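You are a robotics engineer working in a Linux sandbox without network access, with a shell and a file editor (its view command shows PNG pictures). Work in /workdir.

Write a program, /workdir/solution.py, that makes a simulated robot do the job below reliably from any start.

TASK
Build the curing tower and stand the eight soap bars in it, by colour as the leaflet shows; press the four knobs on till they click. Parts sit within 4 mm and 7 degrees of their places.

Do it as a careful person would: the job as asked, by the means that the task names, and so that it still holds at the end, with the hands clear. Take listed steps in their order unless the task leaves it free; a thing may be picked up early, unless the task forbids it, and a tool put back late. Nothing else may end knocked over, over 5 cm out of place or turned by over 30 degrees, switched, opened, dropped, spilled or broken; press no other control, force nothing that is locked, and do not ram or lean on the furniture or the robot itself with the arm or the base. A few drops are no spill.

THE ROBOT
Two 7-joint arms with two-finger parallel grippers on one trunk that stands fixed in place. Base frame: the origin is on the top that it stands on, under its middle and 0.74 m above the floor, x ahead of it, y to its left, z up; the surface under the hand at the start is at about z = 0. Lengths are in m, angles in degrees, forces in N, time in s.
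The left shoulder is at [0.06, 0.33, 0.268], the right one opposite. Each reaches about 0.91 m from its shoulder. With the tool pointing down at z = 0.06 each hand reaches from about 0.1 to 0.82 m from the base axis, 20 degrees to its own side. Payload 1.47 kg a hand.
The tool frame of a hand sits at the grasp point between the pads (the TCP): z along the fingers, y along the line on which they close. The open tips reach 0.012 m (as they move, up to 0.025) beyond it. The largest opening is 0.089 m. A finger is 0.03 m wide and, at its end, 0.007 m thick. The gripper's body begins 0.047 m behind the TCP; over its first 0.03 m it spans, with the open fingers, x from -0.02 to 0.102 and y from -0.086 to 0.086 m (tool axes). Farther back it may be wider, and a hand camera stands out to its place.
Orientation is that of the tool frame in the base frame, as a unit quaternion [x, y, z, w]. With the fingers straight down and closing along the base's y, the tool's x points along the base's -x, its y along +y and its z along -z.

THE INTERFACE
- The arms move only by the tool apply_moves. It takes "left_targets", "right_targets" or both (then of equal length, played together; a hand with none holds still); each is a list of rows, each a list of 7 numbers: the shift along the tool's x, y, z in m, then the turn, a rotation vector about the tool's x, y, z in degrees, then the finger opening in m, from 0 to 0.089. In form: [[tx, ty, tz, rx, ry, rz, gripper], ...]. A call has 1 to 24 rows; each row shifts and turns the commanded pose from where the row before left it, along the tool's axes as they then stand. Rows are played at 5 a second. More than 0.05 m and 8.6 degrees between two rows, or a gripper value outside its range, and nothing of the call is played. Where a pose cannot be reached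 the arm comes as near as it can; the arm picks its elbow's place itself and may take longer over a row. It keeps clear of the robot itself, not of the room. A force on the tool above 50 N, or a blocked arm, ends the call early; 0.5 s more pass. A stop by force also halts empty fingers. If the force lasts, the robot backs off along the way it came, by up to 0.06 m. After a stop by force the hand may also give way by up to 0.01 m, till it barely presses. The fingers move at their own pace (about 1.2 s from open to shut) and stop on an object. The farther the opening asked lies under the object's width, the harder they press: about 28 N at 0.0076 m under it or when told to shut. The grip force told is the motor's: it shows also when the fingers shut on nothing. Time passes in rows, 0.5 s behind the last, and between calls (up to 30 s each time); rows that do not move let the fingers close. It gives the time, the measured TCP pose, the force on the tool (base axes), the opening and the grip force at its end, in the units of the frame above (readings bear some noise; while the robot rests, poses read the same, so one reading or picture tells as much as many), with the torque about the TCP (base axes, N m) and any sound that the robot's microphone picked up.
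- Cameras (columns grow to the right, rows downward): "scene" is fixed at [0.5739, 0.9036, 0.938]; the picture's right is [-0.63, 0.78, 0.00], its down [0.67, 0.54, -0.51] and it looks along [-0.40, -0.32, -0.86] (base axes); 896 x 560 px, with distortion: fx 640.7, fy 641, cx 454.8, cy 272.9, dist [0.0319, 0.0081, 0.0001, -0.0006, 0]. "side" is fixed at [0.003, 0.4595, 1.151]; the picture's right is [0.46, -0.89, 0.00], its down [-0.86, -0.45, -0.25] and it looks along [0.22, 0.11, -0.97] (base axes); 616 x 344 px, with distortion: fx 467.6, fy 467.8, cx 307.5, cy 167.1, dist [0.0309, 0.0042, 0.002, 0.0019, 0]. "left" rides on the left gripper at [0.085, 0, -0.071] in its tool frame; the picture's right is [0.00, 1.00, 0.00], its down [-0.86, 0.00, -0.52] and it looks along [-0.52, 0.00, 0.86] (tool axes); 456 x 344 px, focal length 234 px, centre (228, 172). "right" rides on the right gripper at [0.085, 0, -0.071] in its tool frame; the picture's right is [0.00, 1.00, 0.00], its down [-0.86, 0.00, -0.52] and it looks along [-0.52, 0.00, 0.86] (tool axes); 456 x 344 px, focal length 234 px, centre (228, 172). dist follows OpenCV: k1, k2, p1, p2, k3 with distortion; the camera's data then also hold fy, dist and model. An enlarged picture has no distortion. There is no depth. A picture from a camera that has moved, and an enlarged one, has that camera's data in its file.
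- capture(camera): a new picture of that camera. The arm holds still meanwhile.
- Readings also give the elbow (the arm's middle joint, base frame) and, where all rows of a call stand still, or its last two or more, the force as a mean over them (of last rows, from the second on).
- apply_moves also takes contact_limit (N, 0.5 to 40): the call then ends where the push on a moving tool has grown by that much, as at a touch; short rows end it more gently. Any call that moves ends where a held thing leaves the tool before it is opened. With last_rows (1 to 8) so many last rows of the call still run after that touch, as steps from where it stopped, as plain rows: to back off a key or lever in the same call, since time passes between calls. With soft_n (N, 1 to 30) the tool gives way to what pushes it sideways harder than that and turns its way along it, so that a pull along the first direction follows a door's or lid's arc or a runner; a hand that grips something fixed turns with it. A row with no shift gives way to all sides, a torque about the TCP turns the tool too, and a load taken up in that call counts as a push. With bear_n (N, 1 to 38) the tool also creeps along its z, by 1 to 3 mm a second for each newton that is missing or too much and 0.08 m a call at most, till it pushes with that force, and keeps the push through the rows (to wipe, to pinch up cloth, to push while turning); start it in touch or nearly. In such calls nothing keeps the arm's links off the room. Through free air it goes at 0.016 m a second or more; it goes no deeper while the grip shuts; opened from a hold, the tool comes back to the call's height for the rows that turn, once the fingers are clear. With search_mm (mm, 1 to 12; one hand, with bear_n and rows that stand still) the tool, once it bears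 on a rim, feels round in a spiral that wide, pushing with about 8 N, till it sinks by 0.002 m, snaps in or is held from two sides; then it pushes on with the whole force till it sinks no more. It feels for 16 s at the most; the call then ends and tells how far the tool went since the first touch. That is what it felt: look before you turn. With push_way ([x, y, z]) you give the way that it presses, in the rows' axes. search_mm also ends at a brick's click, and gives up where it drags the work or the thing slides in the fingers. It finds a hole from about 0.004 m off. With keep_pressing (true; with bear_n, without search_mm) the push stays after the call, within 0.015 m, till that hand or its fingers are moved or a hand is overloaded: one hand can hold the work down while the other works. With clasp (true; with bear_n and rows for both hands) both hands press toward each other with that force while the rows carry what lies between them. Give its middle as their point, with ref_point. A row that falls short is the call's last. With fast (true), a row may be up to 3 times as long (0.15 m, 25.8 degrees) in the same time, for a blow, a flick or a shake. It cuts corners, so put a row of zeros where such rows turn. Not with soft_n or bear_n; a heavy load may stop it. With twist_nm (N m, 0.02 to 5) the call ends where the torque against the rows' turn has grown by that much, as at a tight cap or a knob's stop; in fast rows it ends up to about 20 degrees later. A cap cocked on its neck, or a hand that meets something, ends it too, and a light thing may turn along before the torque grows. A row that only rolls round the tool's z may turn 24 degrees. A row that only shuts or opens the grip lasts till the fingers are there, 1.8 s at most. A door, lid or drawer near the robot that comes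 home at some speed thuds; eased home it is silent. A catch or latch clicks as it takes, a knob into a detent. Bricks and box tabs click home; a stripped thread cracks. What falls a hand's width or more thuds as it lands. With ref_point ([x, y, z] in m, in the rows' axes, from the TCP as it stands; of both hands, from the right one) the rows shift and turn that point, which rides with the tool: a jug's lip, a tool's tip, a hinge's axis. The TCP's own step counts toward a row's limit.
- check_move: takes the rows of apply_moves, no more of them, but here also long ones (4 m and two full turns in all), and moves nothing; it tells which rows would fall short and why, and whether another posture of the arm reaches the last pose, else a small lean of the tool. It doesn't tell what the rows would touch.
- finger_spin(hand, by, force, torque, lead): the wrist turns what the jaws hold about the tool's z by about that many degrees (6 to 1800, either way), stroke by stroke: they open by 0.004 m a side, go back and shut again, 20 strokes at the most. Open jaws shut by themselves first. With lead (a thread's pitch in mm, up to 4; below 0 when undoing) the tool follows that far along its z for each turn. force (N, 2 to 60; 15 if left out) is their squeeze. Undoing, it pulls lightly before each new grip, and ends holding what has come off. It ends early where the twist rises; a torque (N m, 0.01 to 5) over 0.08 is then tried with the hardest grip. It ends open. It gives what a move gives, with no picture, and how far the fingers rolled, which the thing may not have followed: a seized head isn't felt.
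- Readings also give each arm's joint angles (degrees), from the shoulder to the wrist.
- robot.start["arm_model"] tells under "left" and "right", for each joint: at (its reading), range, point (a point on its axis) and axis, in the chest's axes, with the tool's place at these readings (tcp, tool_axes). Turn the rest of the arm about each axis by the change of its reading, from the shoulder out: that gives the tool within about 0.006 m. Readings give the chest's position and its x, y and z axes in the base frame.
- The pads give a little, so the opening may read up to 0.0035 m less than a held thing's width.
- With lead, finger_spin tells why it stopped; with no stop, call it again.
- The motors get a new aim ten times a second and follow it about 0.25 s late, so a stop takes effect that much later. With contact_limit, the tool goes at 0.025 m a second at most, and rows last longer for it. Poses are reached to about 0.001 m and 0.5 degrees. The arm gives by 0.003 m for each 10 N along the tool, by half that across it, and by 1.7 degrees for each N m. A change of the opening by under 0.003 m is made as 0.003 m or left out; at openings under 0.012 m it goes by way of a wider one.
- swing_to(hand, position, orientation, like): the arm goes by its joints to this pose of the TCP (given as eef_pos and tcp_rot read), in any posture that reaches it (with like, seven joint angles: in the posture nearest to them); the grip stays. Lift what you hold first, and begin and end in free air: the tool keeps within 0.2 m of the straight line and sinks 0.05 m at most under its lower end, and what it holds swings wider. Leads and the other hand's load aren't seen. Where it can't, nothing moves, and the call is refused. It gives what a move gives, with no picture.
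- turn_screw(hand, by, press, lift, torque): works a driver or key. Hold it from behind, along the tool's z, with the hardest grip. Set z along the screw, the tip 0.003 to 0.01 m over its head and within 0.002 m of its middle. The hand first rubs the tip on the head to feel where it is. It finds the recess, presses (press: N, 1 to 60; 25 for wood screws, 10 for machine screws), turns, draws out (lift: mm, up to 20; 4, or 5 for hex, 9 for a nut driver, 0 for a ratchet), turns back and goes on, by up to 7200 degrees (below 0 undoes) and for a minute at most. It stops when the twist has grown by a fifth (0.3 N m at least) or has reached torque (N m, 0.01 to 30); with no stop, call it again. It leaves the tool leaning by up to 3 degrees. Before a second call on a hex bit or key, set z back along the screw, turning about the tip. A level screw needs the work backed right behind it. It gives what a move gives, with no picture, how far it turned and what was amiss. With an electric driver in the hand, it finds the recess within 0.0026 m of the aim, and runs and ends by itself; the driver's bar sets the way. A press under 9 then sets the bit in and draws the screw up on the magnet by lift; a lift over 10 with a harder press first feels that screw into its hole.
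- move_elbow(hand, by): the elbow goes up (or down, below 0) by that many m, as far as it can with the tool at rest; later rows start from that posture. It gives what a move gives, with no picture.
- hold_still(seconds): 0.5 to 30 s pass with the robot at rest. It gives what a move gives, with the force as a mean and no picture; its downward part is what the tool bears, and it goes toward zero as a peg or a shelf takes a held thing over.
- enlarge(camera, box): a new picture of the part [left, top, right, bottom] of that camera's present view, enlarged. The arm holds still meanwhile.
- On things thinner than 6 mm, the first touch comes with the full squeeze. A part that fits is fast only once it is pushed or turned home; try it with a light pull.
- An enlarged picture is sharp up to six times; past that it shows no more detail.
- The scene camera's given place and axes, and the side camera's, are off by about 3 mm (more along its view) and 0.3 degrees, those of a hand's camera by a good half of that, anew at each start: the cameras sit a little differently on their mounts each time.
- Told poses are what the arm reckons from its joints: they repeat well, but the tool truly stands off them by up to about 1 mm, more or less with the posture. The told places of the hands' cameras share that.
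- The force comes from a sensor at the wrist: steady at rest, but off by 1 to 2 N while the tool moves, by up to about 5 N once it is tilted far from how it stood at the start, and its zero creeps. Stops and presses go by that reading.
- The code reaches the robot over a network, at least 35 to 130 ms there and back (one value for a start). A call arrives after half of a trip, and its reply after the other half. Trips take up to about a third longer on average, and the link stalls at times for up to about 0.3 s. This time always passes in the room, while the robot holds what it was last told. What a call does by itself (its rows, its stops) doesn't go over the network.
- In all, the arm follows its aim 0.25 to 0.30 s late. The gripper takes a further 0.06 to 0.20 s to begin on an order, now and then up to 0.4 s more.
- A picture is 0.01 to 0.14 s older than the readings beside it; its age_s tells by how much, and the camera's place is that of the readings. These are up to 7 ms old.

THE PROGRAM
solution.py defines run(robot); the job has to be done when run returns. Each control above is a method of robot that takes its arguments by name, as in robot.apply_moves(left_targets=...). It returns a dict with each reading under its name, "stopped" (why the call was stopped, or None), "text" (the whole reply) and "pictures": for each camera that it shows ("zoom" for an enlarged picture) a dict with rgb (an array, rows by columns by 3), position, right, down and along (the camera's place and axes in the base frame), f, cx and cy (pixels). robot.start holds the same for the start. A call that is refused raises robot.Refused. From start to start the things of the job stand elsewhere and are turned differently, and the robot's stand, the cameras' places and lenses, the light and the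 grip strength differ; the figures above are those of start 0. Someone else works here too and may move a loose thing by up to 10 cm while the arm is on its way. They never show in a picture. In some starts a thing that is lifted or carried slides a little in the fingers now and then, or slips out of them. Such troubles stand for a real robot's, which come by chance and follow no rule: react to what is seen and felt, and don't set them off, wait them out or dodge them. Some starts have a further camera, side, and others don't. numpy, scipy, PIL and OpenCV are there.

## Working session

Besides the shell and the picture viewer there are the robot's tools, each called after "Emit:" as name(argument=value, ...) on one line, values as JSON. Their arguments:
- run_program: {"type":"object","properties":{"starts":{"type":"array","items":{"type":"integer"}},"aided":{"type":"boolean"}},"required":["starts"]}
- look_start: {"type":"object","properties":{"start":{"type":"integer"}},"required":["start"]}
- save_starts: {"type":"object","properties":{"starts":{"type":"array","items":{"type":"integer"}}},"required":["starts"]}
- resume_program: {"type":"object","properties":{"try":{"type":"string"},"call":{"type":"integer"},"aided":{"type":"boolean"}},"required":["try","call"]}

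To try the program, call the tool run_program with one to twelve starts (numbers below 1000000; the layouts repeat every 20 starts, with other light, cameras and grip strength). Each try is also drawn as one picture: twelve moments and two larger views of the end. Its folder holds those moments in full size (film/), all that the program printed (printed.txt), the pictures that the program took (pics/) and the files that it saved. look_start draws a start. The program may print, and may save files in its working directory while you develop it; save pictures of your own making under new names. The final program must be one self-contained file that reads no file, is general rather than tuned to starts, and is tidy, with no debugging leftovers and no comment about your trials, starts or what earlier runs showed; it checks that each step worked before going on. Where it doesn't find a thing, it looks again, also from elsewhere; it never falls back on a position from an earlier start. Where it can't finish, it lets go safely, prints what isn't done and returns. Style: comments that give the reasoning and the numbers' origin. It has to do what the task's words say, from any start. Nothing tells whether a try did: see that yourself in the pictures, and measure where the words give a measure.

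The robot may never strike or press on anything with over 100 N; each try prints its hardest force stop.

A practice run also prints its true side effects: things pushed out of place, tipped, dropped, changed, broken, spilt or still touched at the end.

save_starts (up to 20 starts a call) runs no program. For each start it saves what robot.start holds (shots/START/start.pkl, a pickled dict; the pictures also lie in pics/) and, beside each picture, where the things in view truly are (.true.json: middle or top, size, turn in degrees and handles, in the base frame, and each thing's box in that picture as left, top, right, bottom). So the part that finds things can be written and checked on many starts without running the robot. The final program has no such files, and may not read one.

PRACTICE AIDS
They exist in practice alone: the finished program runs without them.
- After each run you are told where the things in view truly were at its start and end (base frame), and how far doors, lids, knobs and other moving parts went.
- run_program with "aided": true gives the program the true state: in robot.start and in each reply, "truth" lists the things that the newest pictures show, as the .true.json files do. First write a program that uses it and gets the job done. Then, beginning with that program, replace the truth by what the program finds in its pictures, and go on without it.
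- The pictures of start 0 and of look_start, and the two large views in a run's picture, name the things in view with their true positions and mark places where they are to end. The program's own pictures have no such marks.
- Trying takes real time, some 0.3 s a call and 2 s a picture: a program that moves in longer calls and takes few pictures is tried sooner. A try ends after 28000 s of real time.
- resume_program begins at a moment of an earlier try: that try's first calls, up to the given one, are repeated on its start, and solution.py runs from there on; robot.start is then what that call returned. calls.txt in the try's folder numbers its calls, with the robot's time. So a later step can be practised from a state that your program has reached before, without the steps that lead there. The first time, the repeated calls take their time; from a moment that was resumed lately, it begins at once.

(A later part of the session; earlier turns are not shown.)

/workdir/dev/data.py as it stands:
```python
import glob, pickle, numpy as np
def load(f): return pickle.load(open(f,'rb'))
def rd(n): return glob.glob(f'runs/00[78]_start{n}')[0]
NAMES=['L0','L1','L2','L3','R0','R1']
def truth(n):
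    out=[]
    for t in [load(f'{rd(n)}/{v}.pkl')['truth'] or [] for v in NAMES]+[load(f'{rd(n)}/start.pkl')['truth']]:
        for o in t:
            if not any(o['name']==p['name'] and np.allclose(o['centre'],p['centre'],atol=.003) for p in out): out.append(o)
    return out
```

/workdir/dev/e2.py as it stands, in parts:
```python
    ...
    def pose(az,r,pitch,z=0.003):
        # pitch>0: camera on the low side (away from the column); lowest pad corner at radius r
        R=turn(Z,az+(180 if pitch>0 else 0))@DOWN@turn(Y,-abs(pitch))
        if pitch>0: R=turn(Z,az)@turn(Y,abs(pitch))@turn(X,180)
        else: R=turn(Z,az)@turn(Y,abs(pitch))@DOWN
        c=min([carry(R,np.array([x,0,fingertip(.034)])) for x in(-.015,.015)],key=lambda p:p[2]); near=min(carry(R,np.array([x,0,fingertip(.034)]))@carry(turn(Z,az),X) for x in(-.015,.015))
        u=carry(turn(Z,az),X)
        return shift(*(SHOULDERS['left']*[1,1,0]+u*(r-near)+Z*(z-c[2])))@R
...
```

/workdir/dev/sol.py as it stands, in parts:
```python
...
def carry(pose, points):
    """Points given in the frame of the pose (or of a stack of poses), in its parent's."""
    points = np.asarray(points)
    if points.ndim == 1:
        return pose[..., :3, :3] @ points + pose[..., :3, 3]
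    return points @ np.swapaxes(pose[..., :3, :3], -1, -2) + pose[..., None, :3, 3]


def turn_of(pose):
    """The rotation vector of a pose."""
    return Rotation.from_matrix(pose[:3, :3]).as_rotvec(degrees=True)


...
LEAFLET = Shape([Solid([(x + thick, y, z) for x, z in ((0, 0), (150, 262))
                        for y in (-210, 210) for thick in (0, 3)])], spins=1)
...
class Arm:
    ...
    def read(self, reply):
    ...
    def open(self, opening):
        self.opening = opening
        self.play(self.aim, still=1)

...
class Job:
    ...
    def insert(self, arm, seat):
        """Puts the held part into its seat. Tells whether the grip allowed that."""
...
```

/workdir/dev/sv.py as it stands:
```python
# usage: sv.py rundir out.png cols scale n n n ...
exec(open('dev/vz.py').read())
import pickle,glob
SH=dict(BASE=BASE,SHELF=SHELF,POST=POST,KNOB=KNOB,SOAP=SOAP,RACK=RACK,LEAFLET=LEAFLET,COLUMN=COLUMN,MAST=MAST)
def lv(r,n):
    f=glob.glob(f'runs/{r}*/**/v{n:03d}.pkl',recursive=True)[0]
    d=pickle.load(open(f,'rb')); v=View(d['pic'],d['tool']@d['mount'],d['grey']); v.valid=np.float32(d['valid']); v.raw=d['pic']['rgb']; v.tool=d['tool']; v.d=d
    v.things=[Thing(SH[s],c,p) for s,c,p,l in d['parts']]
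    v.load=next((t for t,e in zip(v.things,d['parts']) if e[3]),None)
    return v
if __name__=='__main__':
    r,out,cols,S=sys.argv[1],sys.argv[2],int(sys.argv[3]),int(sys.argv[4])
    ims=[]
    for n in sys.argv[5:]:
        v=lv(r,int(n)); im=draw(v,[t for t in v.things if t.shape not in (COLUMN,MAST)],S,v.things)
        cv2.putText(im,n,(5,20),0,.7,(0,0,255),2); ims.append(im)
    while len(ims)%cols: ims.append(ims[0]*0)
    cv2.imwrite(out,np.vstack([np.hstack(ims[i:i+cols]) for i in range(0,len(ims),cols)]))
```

View /tmp/a.png

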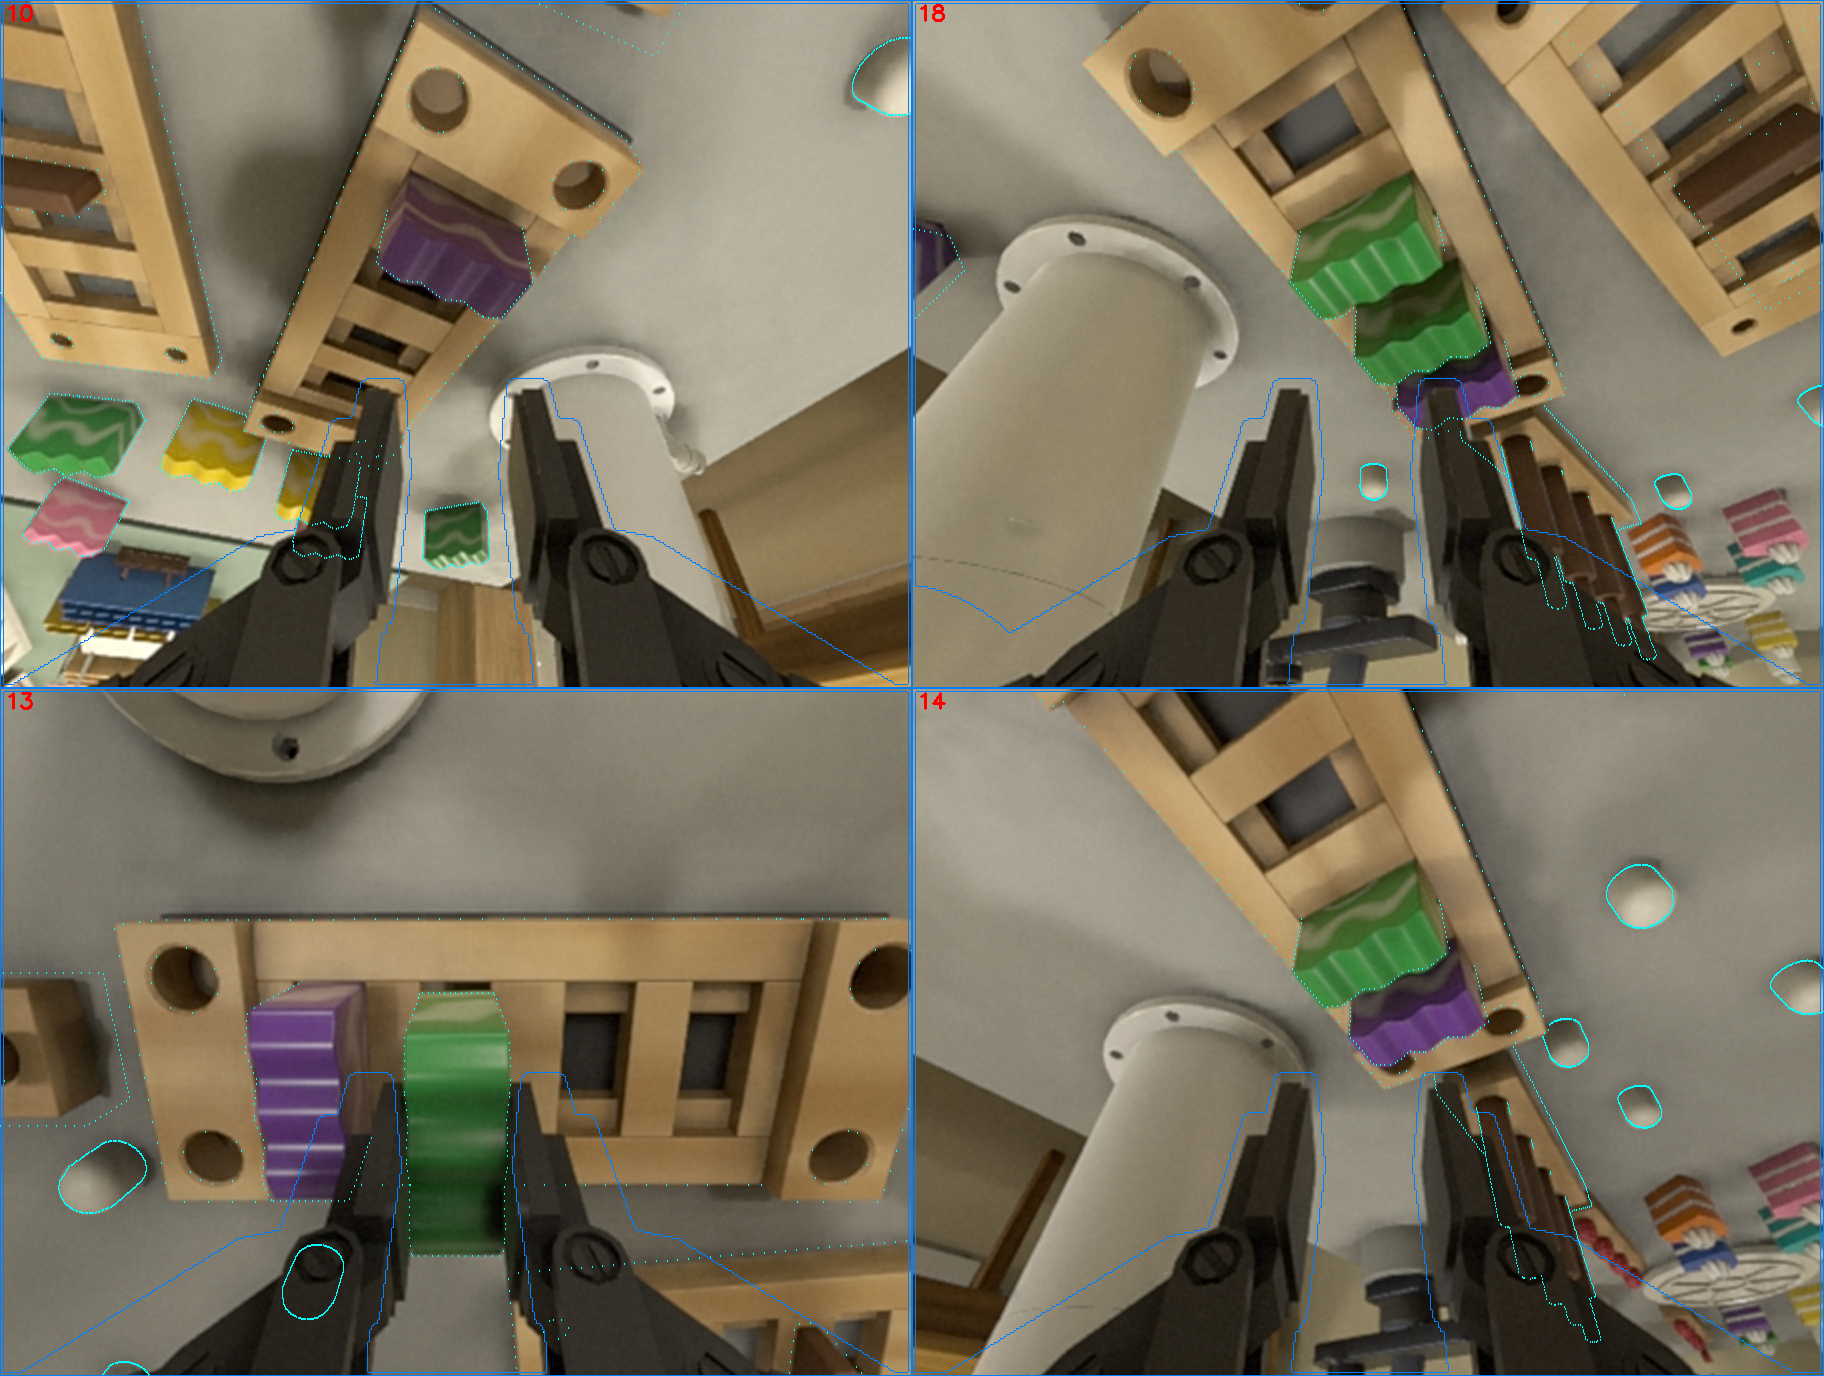

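```bash
cd /workdir && grep -n -B5 'passed its limit' runs/017_start21/log.txt | cut -c1-700 | sed 's/right_eef.*//' ; grep -n -A1 "'bear_n': 20" runs/017_start0/log.txt | head -2 | cut -c1-1000; python3 - <<'E'
import sys; sys.argv=['x']; __name__='x'
exec(open('dev/sv.py').read())
for n in (14,19):
    print([o for o in lv('017_start22',n).d['truth'] if 'green' in o['name']])
v=lv('017_start21',65); print([(t.colour,t.pose[:3,3].round(3).tolist(),turn_of(t.pose).round().tolist()) for t in v.things if t.shape in (LEAFLET,)])
E
ls runs/017_start21/film
```

```text
867-swing_to {'hand': 'left', 'position': [0.45771995062121684, 0.8018176745998056, 0.3979050720053214], 'like': [-44.4290090304744, 22.98334758125621, -12.289749897412097, 62.40477616767607, 12.671807957076862, 84.67586719420265, -3.4462784751826305], 'orientation': [0.8932966856602125, 0.43489101794415513, 0.11246651907124992, 0.015560076734138329]}
868-    'time_s: 861.0\nleft_eef_pos: [0.4583, 0.8017, 0.3987]\nleft_tcp_rot: [0.893, 0.435, 0.111, 0.014]\nleft_wrist_force: [-0.2, -0.3, -0.2]\nleft_wrist_torque: [0.02, -0.03, 0.0]\nleft_grip_width: 0.0888\nleft_grip_force: 0.0\nleft_joint angles: [-44.0, 23.1, -12.7, 62.1, 12.6, 84.8, -3.4]\nleft_elbow: [0.1687, 0.4508, 0.517]\n
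869-swing_to {'hand': 'left', 'position': [0.6628552773416947, 0.621964729328992, 0.36799271582335025], 'like': [-24.2580180609488, 29.066695162512428, -10.479499794824193, 60.80955233535214, 21.043615914153726, 75.95173438840531, -5.792556950365261], 'orientation': [0.9500369103097089, 0.25021195204561675, 0.1646346821865715, 0.08785937356953198]}
870-    'time_s: 862.2\nleft_eef_pos: [0.6644, 0.6207, 0.368]\nleft_tcp_rot: [0.95, 0.251, 0.164, 0.087]\nleft_wrist_force: [-0.2, -1.0, -0.2]\nleft_wrist_torque: [0.06, -0.05, 0.06]\nleft_grip_width: 0.0888\nleft_grip_force: 0.1\nleft_joint angles: [-24.7, 29.2, -9.5, 60.6, 20.4, 75.9, -5.3]\nleft_elbow: [0.2269, 0.416, 0.499]\n
871-swing_to {'hand': 'left', 'position': [0.7773116938916401, 0.36598880034109416, 0.33877362232407876], 'like': [-4.087027091423202, 35.150042743768644, -8.669249692236288, 59.21432850302821, 29.41542387123059, 67.22760158260797, -8.13883542554789], 'orientation': [0.9624558407590325, 0.07769009193167793, 0.19189624467034114, 0.1755529421168786]}
872:    'time_s: 863.2\nleft_eef_pos: [0.6875, 0.5875, 0.3652]\nleft_tcp_rot: [0.953, 0.226, 0.175, 0.101]\nleft_wrist_force: [-0.5, -0.6, 0.3]\nleft_wrist_torque: [0.06, -0.03, 0.05]\nleft_grip_width: 0.0888\nleft_grip_force: 0.0\nleft_joint angles: [-22.6, 29.5, -7.9, 61.2, 21.2, 73.7, -5.4]\nleft_elbow: [0.2319, 0.41, 0.4971]\n
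1117:apply_moves {'left_targets': (9, [0.0, 0.0, 0.0, 0.0, -0.0, 0.0], 0.0), 'bear_n': 20, 'push_way': [-0.0014459392705506366, -0.0042318222634649336, 0.9999900004199823]}
1118-    "time_s: 623.3\nleft_eef_pos: [0.2489, 0.3933, 0.1678]\nleft_tcp_rot: [0.991, 0.134, 0.007, 0.002]\nleft_wrist_force: [-1.2, -0.5, 19.7]\nleft_mean force: [-0.84, -0.51, 17.06]\nleft_wrist_torque: [-0.06, 0.06, 0.01]\nleft_grip_width: 0.0\nleft_grip_force: 22.2\nleft_joint angles: [-16.7, -60.3, -2.2, 170.5, -1.7, 69.0, -1.8]\nleft_elbow: [-0.1591, 0.2659, 0.4591]\nright_eef_pos: [0.3435, -0.6129, 0.3468]\nright_tcp_rot: [0.924, -0.383, 0.0, -0.001]\nright_wrist_force: [-0.4, -0.3, 0.1]\nright_mean force: [-0.35, -0.24, -0.03]\nright_wrist_torque: [0.05, -0.06, 0.0]\nright_grip_width: 0.0887\nright_grip_force: 0.1\nright_joint angles: [-44.3, -15.1, -0.6, 113.1, -0.1, 82.0, 0.2]\nright_elbow: [0.0409, -0.3119, 0.5652]\nleft joints allow a turn about the tool's z of: [240.0, -170.0]\nchest position: [-0.0001, -0.0001, 0.2679]\nchest axes: [[1.0, 0.0, 0.0002], [0.0, 1.0, 0.0003], [-0.0002, -0.0003, 1.0]]\nheard:"
[{'name': 'green soap bar', 'centre': [0.386, 0.615, 0.024], 'size': [0.022, 0.056, 0.048], 'yaw': -111.0, 'tilt': 0, 'foot_top_z': [0.0, 0.048]}, {'name': 'green soap bar', 'centre': [0.213, 0.693, 0.024], 'size': [0.022, 0.056, 0.048], 'yaw': -173.0, 'tilt': 0, 'foot_top_z': [0.0, 0.048]}]
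[{'name': 'green soap bar', 'centre': [0.386, 0.615, 0.024], 'size': [0.022, 0.056, 0.048], 'yaw': -111.0, 'tilt': 0, 'foot_top_z': [0.0, 0.048]}, {'name': 'green soap bar', 'centre': [0.202, 0.388, 0.041], 'size': [0.022, 0.056, 0.048], 'yaw': -93.0, 'tilt': 0, 'foot_top_z': [0.017, 0.065]}]
[('white', [0.493, 0.344, 0.0], [0.0, 0.0, -6.0])]
00_0s.png
01_61s.png
02_108s.png
03_177s.png
04_282s.png
05_446s.png
06_624s.png
07_818s.png
08_1007s.png
09_1244s.png
10_1544s.png
11_1897s.png
```

```bash
cd /workdir && python3 - <<'E'
import sys; sys.argv=['x']; __name__='x'
exec(open('dev/sv.py').read())
# which views contain the point of collision?
ims=[]
for r in ('017_start21',):
  for f in sorted(glob.glob(f'runs/{r}/v*.pkl')):
    n=int(f[-7:-4]); d=pickle.load(open(f,'rb')); C=d['tool']@d['mount']; p=carry(inv(C),np.array([.75,.55,.2])); u=p[:2]/p[2]*234+(228,172)
    if p[2]>0 and 0<u[0]<456 and 0<u[1]<344 and len(ims)<4: 
        im=np.ascontiguousarray(d['pic']['rgb'][:,:,::-1]); cv2.circle(im,u.astype(int).tolist(),4,(0,0,255)); ims.append(im); print(n,C[:3,3])
sc=cv2.imread('runs/017_start21/film/07_818s.png'); print(sc.shape)
while len(ims)<4: ims.append(np.zeros((344,456,3),np.uint8))
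g=np.vstack([np.hstack(ims[:2]),np.hstack(ims[2:])]); sc=cv2.resize(sc,(int(sc.shape[1]*688/sc.shape[0]),688)); cv2.imwrite('/tmp/a.png',np.hstack([g,sc]))
E
```

```text
(400, 640, 3)
```

View /tmp/a.png

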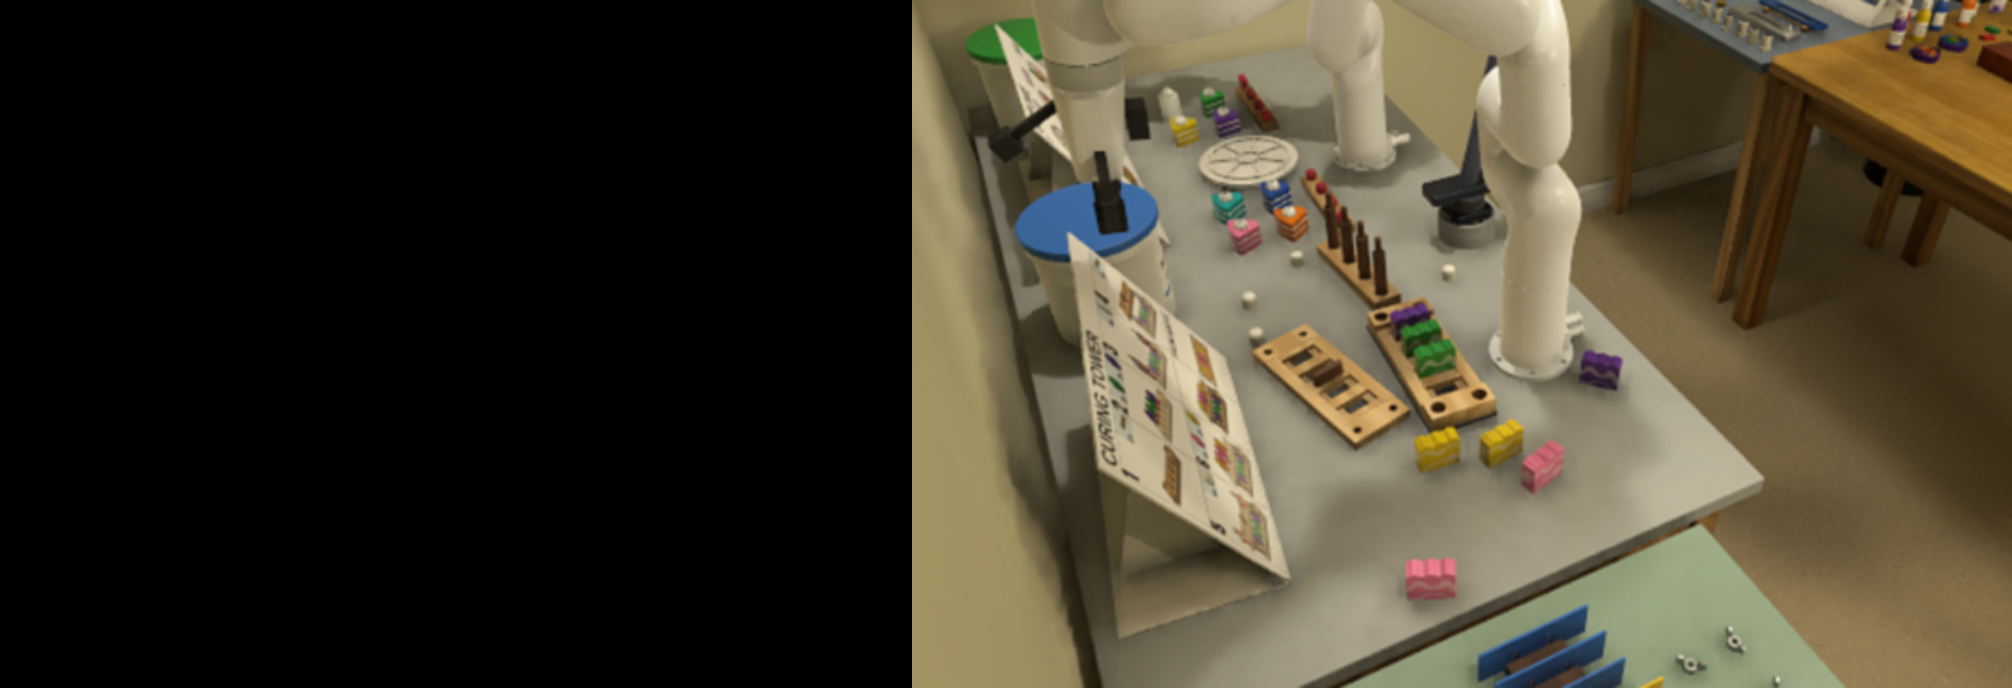

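```bash
cd /workdir && python3 - <<'E'
import pickle,cv2,numpy as np
ims=[]
for n in range(20):
    s=pickle.load(open(f'shots/{n}/start.pkl','rb')); p=s['pictures']['scene']
    xs=np.arange(-.3,1.0,.005); ys=np.arange(-1.3,1.0,.005); G=np.stack(np.meshgrid(xs,ys,[0],indexing='ij'),-1)[:,:,0]
    L=(G-p['position'])@np.c_[p['right'],p['down'],p['along']]; u=(L[...,:2]/np.maximum(L[...,2:],1e-3)); r2=(u**2).sum(-1,keepdims=True); u=u*(1+p.get('dist',[0])[0]*r2)*p['f']+(p['cx'],p['cy'])
    im=cv2.remap(p['rgb'][:,:,::-1].copy(),u.astype(np.float32),None,cv2.INTER_LINEAR)
    for x in (.6,.7,.8): im[int((x+.3)/.005),::3]=(0,0,255)
    for y in (-.6,-.8,-1.): im[::3,int((y+1.3)/.005)]=(0,0,255)
    im=np.ascontiguousarray(im[::-1,::-1]); cv2.putText(im,str(n),(5,20),0,.6,(255,255,255),2); ims.append(im)
cv2.imwrite('/tmp/a.png',np.vstack([np.hstack(ims[i:i+4]) for i in range(0,20,4)]))
E
```

```text
(no output)
```

View /tmp/a.png

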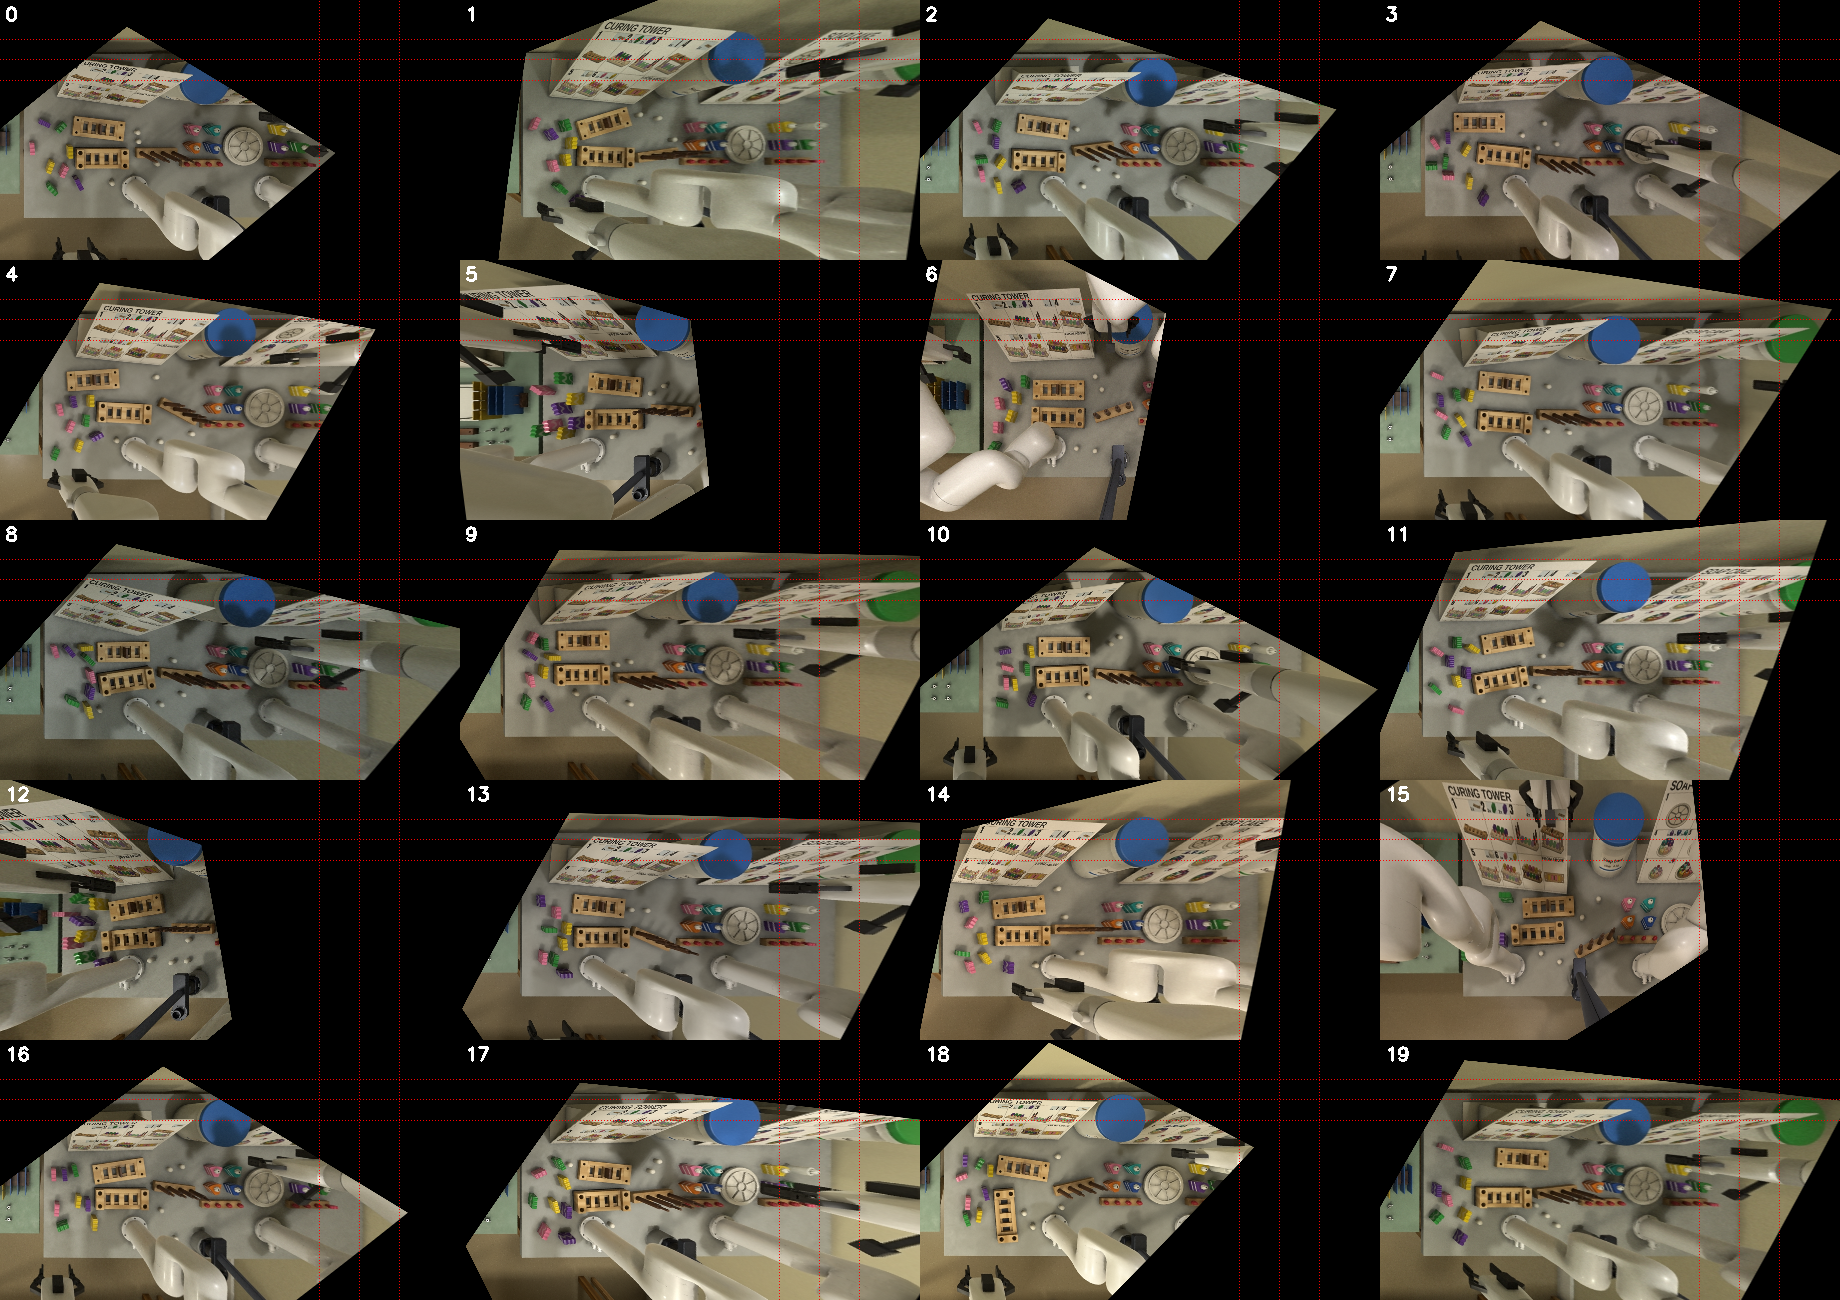

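```bash
cd /workdir && python3 - <<'E'
import pickle,cv2,numpy as np
ims=[]
for n in (5,12,6,15):
    s=pickle.load(open(f'shots/{n}/start.pkl','rb')); print(n,s['left_eef_pos'],s['right_eef_pos'],{k:np.round(p['position'],2).tolist() for k,p in s['pictures'].items()})
    ims.append(s['pictures']['left']['rgb'][:,:,::-1])
import sys; sys.path.insert(0,'dev')
from data import *
for n in (25,32,26,35): ims.append(load(f'{rd(n)}/L3.pkl')['rgb'][:,:,::-1])
for n in (25,32,26,35): ims.append(load(f'{rd(n)}/L2.pkl')['rgb'][:,:,::-1])
cv2.imwrite('/tmp/a.png',np.vstack([np.hstack(ims[i:i+4]) for i in range(0,12,4)]))
E
```

```text
5 [0.069, 0.7306, 0.3156] [0.4619, 0.0311, 0.3139] {'scene': [0.33, -0.54, 0.69], 'right': [0.38, 0.03, 0.38], 'left': [-0.01, 0.73, 0.39], 'side': [0.01, 0.6, 1.07]}
12 [0.068, 0.7303, 0.3538] [0.3865, 0.0631, 0.2939] {'scene': [0.31, -0.45, 0.61], 'right': [0.3, 0.06, 0.36], 'left': [-0.02, 0.73, 0.42], 'side': [-0.68, 1.14, 0.58]}
6 [0.3614, 0.5293, 0.346] [0.463, 0.0, 0.3194] {'scene': [0.08, -0.07, 1.03], 'right': [0.38, 0.0, 0.39], 'left': [0.28, 0.53, 0.42], 'side': [0.23, 0.65, 1.03]}
15 [0.0688, 0.73, 0.3074] [0.4543, 0.0865, 0.2955] {'scene': [-0.11, 0.03, 0.79], 'right': [0.37, 0.09, 0.37], 'left': [-0.02, 0.73, 0.38], 'side': [0.27, 0.17, 1.1]}
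```

View /tmp/a.png

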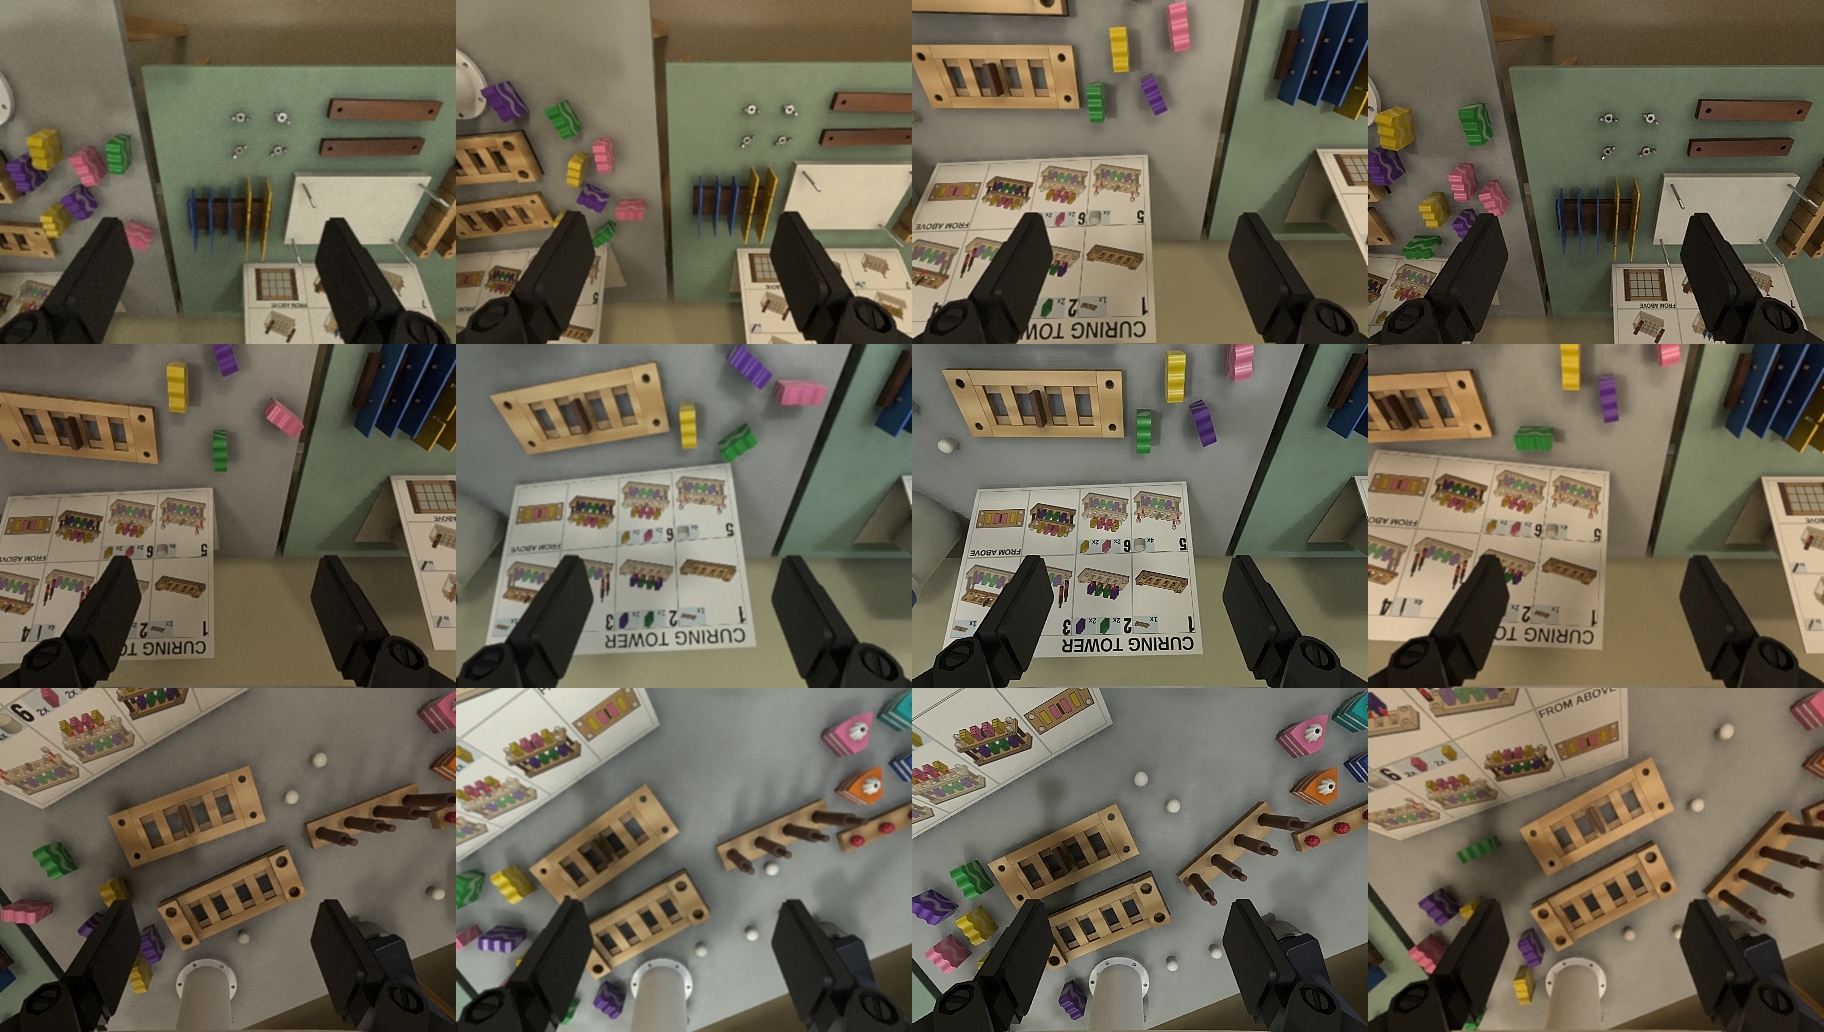

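```bash
cd /workdir; wc -l src/*.py; cat build.sh; cat dev/dbg.py; cat dev/ed.py; cat dev/pp.sh
```

```text
   15 src/a_head.py
  130 src/b_geom.py
  116 src/c_shapes.py
  240 src/d_vision.py
  175 src/e_table.py
   86 src/f_body.py
  229 src/g_plan.py
  168 src/h_arm.py
  396 src/i_job.py
 1555 total
#!/bin/bash
cd /workdir; python3 - "$@" <<'P'
import glob,sys
txt='\n\n\n'.join(open(f).read().strip('\n') for f in sorted(glob.glob('src/*.py')))+'\n'
open('dev/sol.py','w').write(txt)
if len(sys.argv)>1:
    open('solution.py','w').write(txt+''.join('\n\n'+open(f).read() for f in sys.argv[1:] if f!='final'))
P
import pickle as _pk, time as _tm
_look=Arm.look; _n=[0]
def _lk(self):
    v=_look(self); _n[0]+=1
    nm={BASE:'BASE',SHELF:'SHELF',POST:'POST',KNOB:'KNOB',SOAP:'SOAP',RACK:'RACK',LEAFLET:'LEAFLET',COLUMN:'COLUMN',MAST:'MAST'}
    _pk.dump(dict(pic=self.pic,tool=self.tool,mount=self.mount,grey=self.grey,width=self.width,valid=v.valid>0,joints=self.joints,side=self.side,truth=self.truth,
        parts=[(nm[t.shape],t.colour,t.pose,t is self.load) for t in self.table.others()]),open(f'v{_n[0]:03d}.pkl','wb'))
    x=''
    if self.load and self.truth:
        c=carry(self.tool@inv(self.grip.tool),self.load.shape.centre)+.011*Z*(self.load.shape is SHELF); o=min(self.truth,key=lambda o:norm(o['centre']-c)); y=self.tool[:3,1]; d=unit(y*y[2]-Z)
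        if norm(o['centre']-c)<.03: x=f" TRUE {(np.array([d,np.cross(y,d),y])@(o['centre']-c)/MM).round(1)} tilt {o['tilt']}"
    print(f'  [v{_n[0]} t={self.time:.0f} cpu={_tm.process_time():.0f}]'+x); return v
Arm.look=_lk
_run=run
class _R:
    def __init__(s,r): s.r=r; s.start=r.start; s.Refused=r.Refused; s.log=open('log.txt','w')
    def __getattr__(s,k):
        def f(**kw):
            d=getattr(s.r,k)(**kw)
            s.log.write(f"{k} { {a:(b if 'targets' not in a else (len(b),np.round(np.sum(b,0)[:6],4).tolist(),b[-1][6])) for a,b in kw.items()} }\n    {d['text'][:900]!r}\n"); s.log.flush()
            if 'time_s' in d: Arm.time=d['time_s']
            if k=='capture': Arm.pic=d['pictures'][kw['camera']]; Arm.truth=d.get('truth')
            if d.get('heard'): print('    heard',d['heard'],k)
            if d.get('stopped') and 'contact_limit' not in kw and 'search_mm' not in kw: print('    stopped',k,d['stopped'])
            return d
        return f
def run(robot):
    _run(_R(robot)); print('\n'*150)
def sub(f,a,b,c=1):
    f=f if '/' in f else __import__('glob').glob(f'src/{f}_*')[0]
    s=open(f).read(); assert s.count(a)>=1,(f,a); open(f,'w').write(s.replace(a,b) if c==0 else s.replace(a,b,c))
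def between(f,a,b,new):
    f=f if '/' in f else __import__('glob').glob(f'src/{f}_*')[0]
    s=open(f).read(); i=s.index(a); j=s.index(b,i+1) if b else len(s); open(f,'w').write(s[:i]+new+s[j:])
#!/bin/bash
# brief view of a run's prints
f=$(ls -d runs/$1*)/dbg.txt; [ -f $f ] || f=$(ls -d runs/$1*)/printed.txt
grep -v 'review\|^$' $f | sed 's/  */ /g; s/\[ /[/g; s/ \]/]/g; s/ cpu=[0-9]*//; s/score //; s/shift //; s/; the commanded.*//' | awk '{ if ($0 ~ /^ /) printf "%s |", $0; else printf "\n%s", $0 }' | cut -c1-${2:-700}
```

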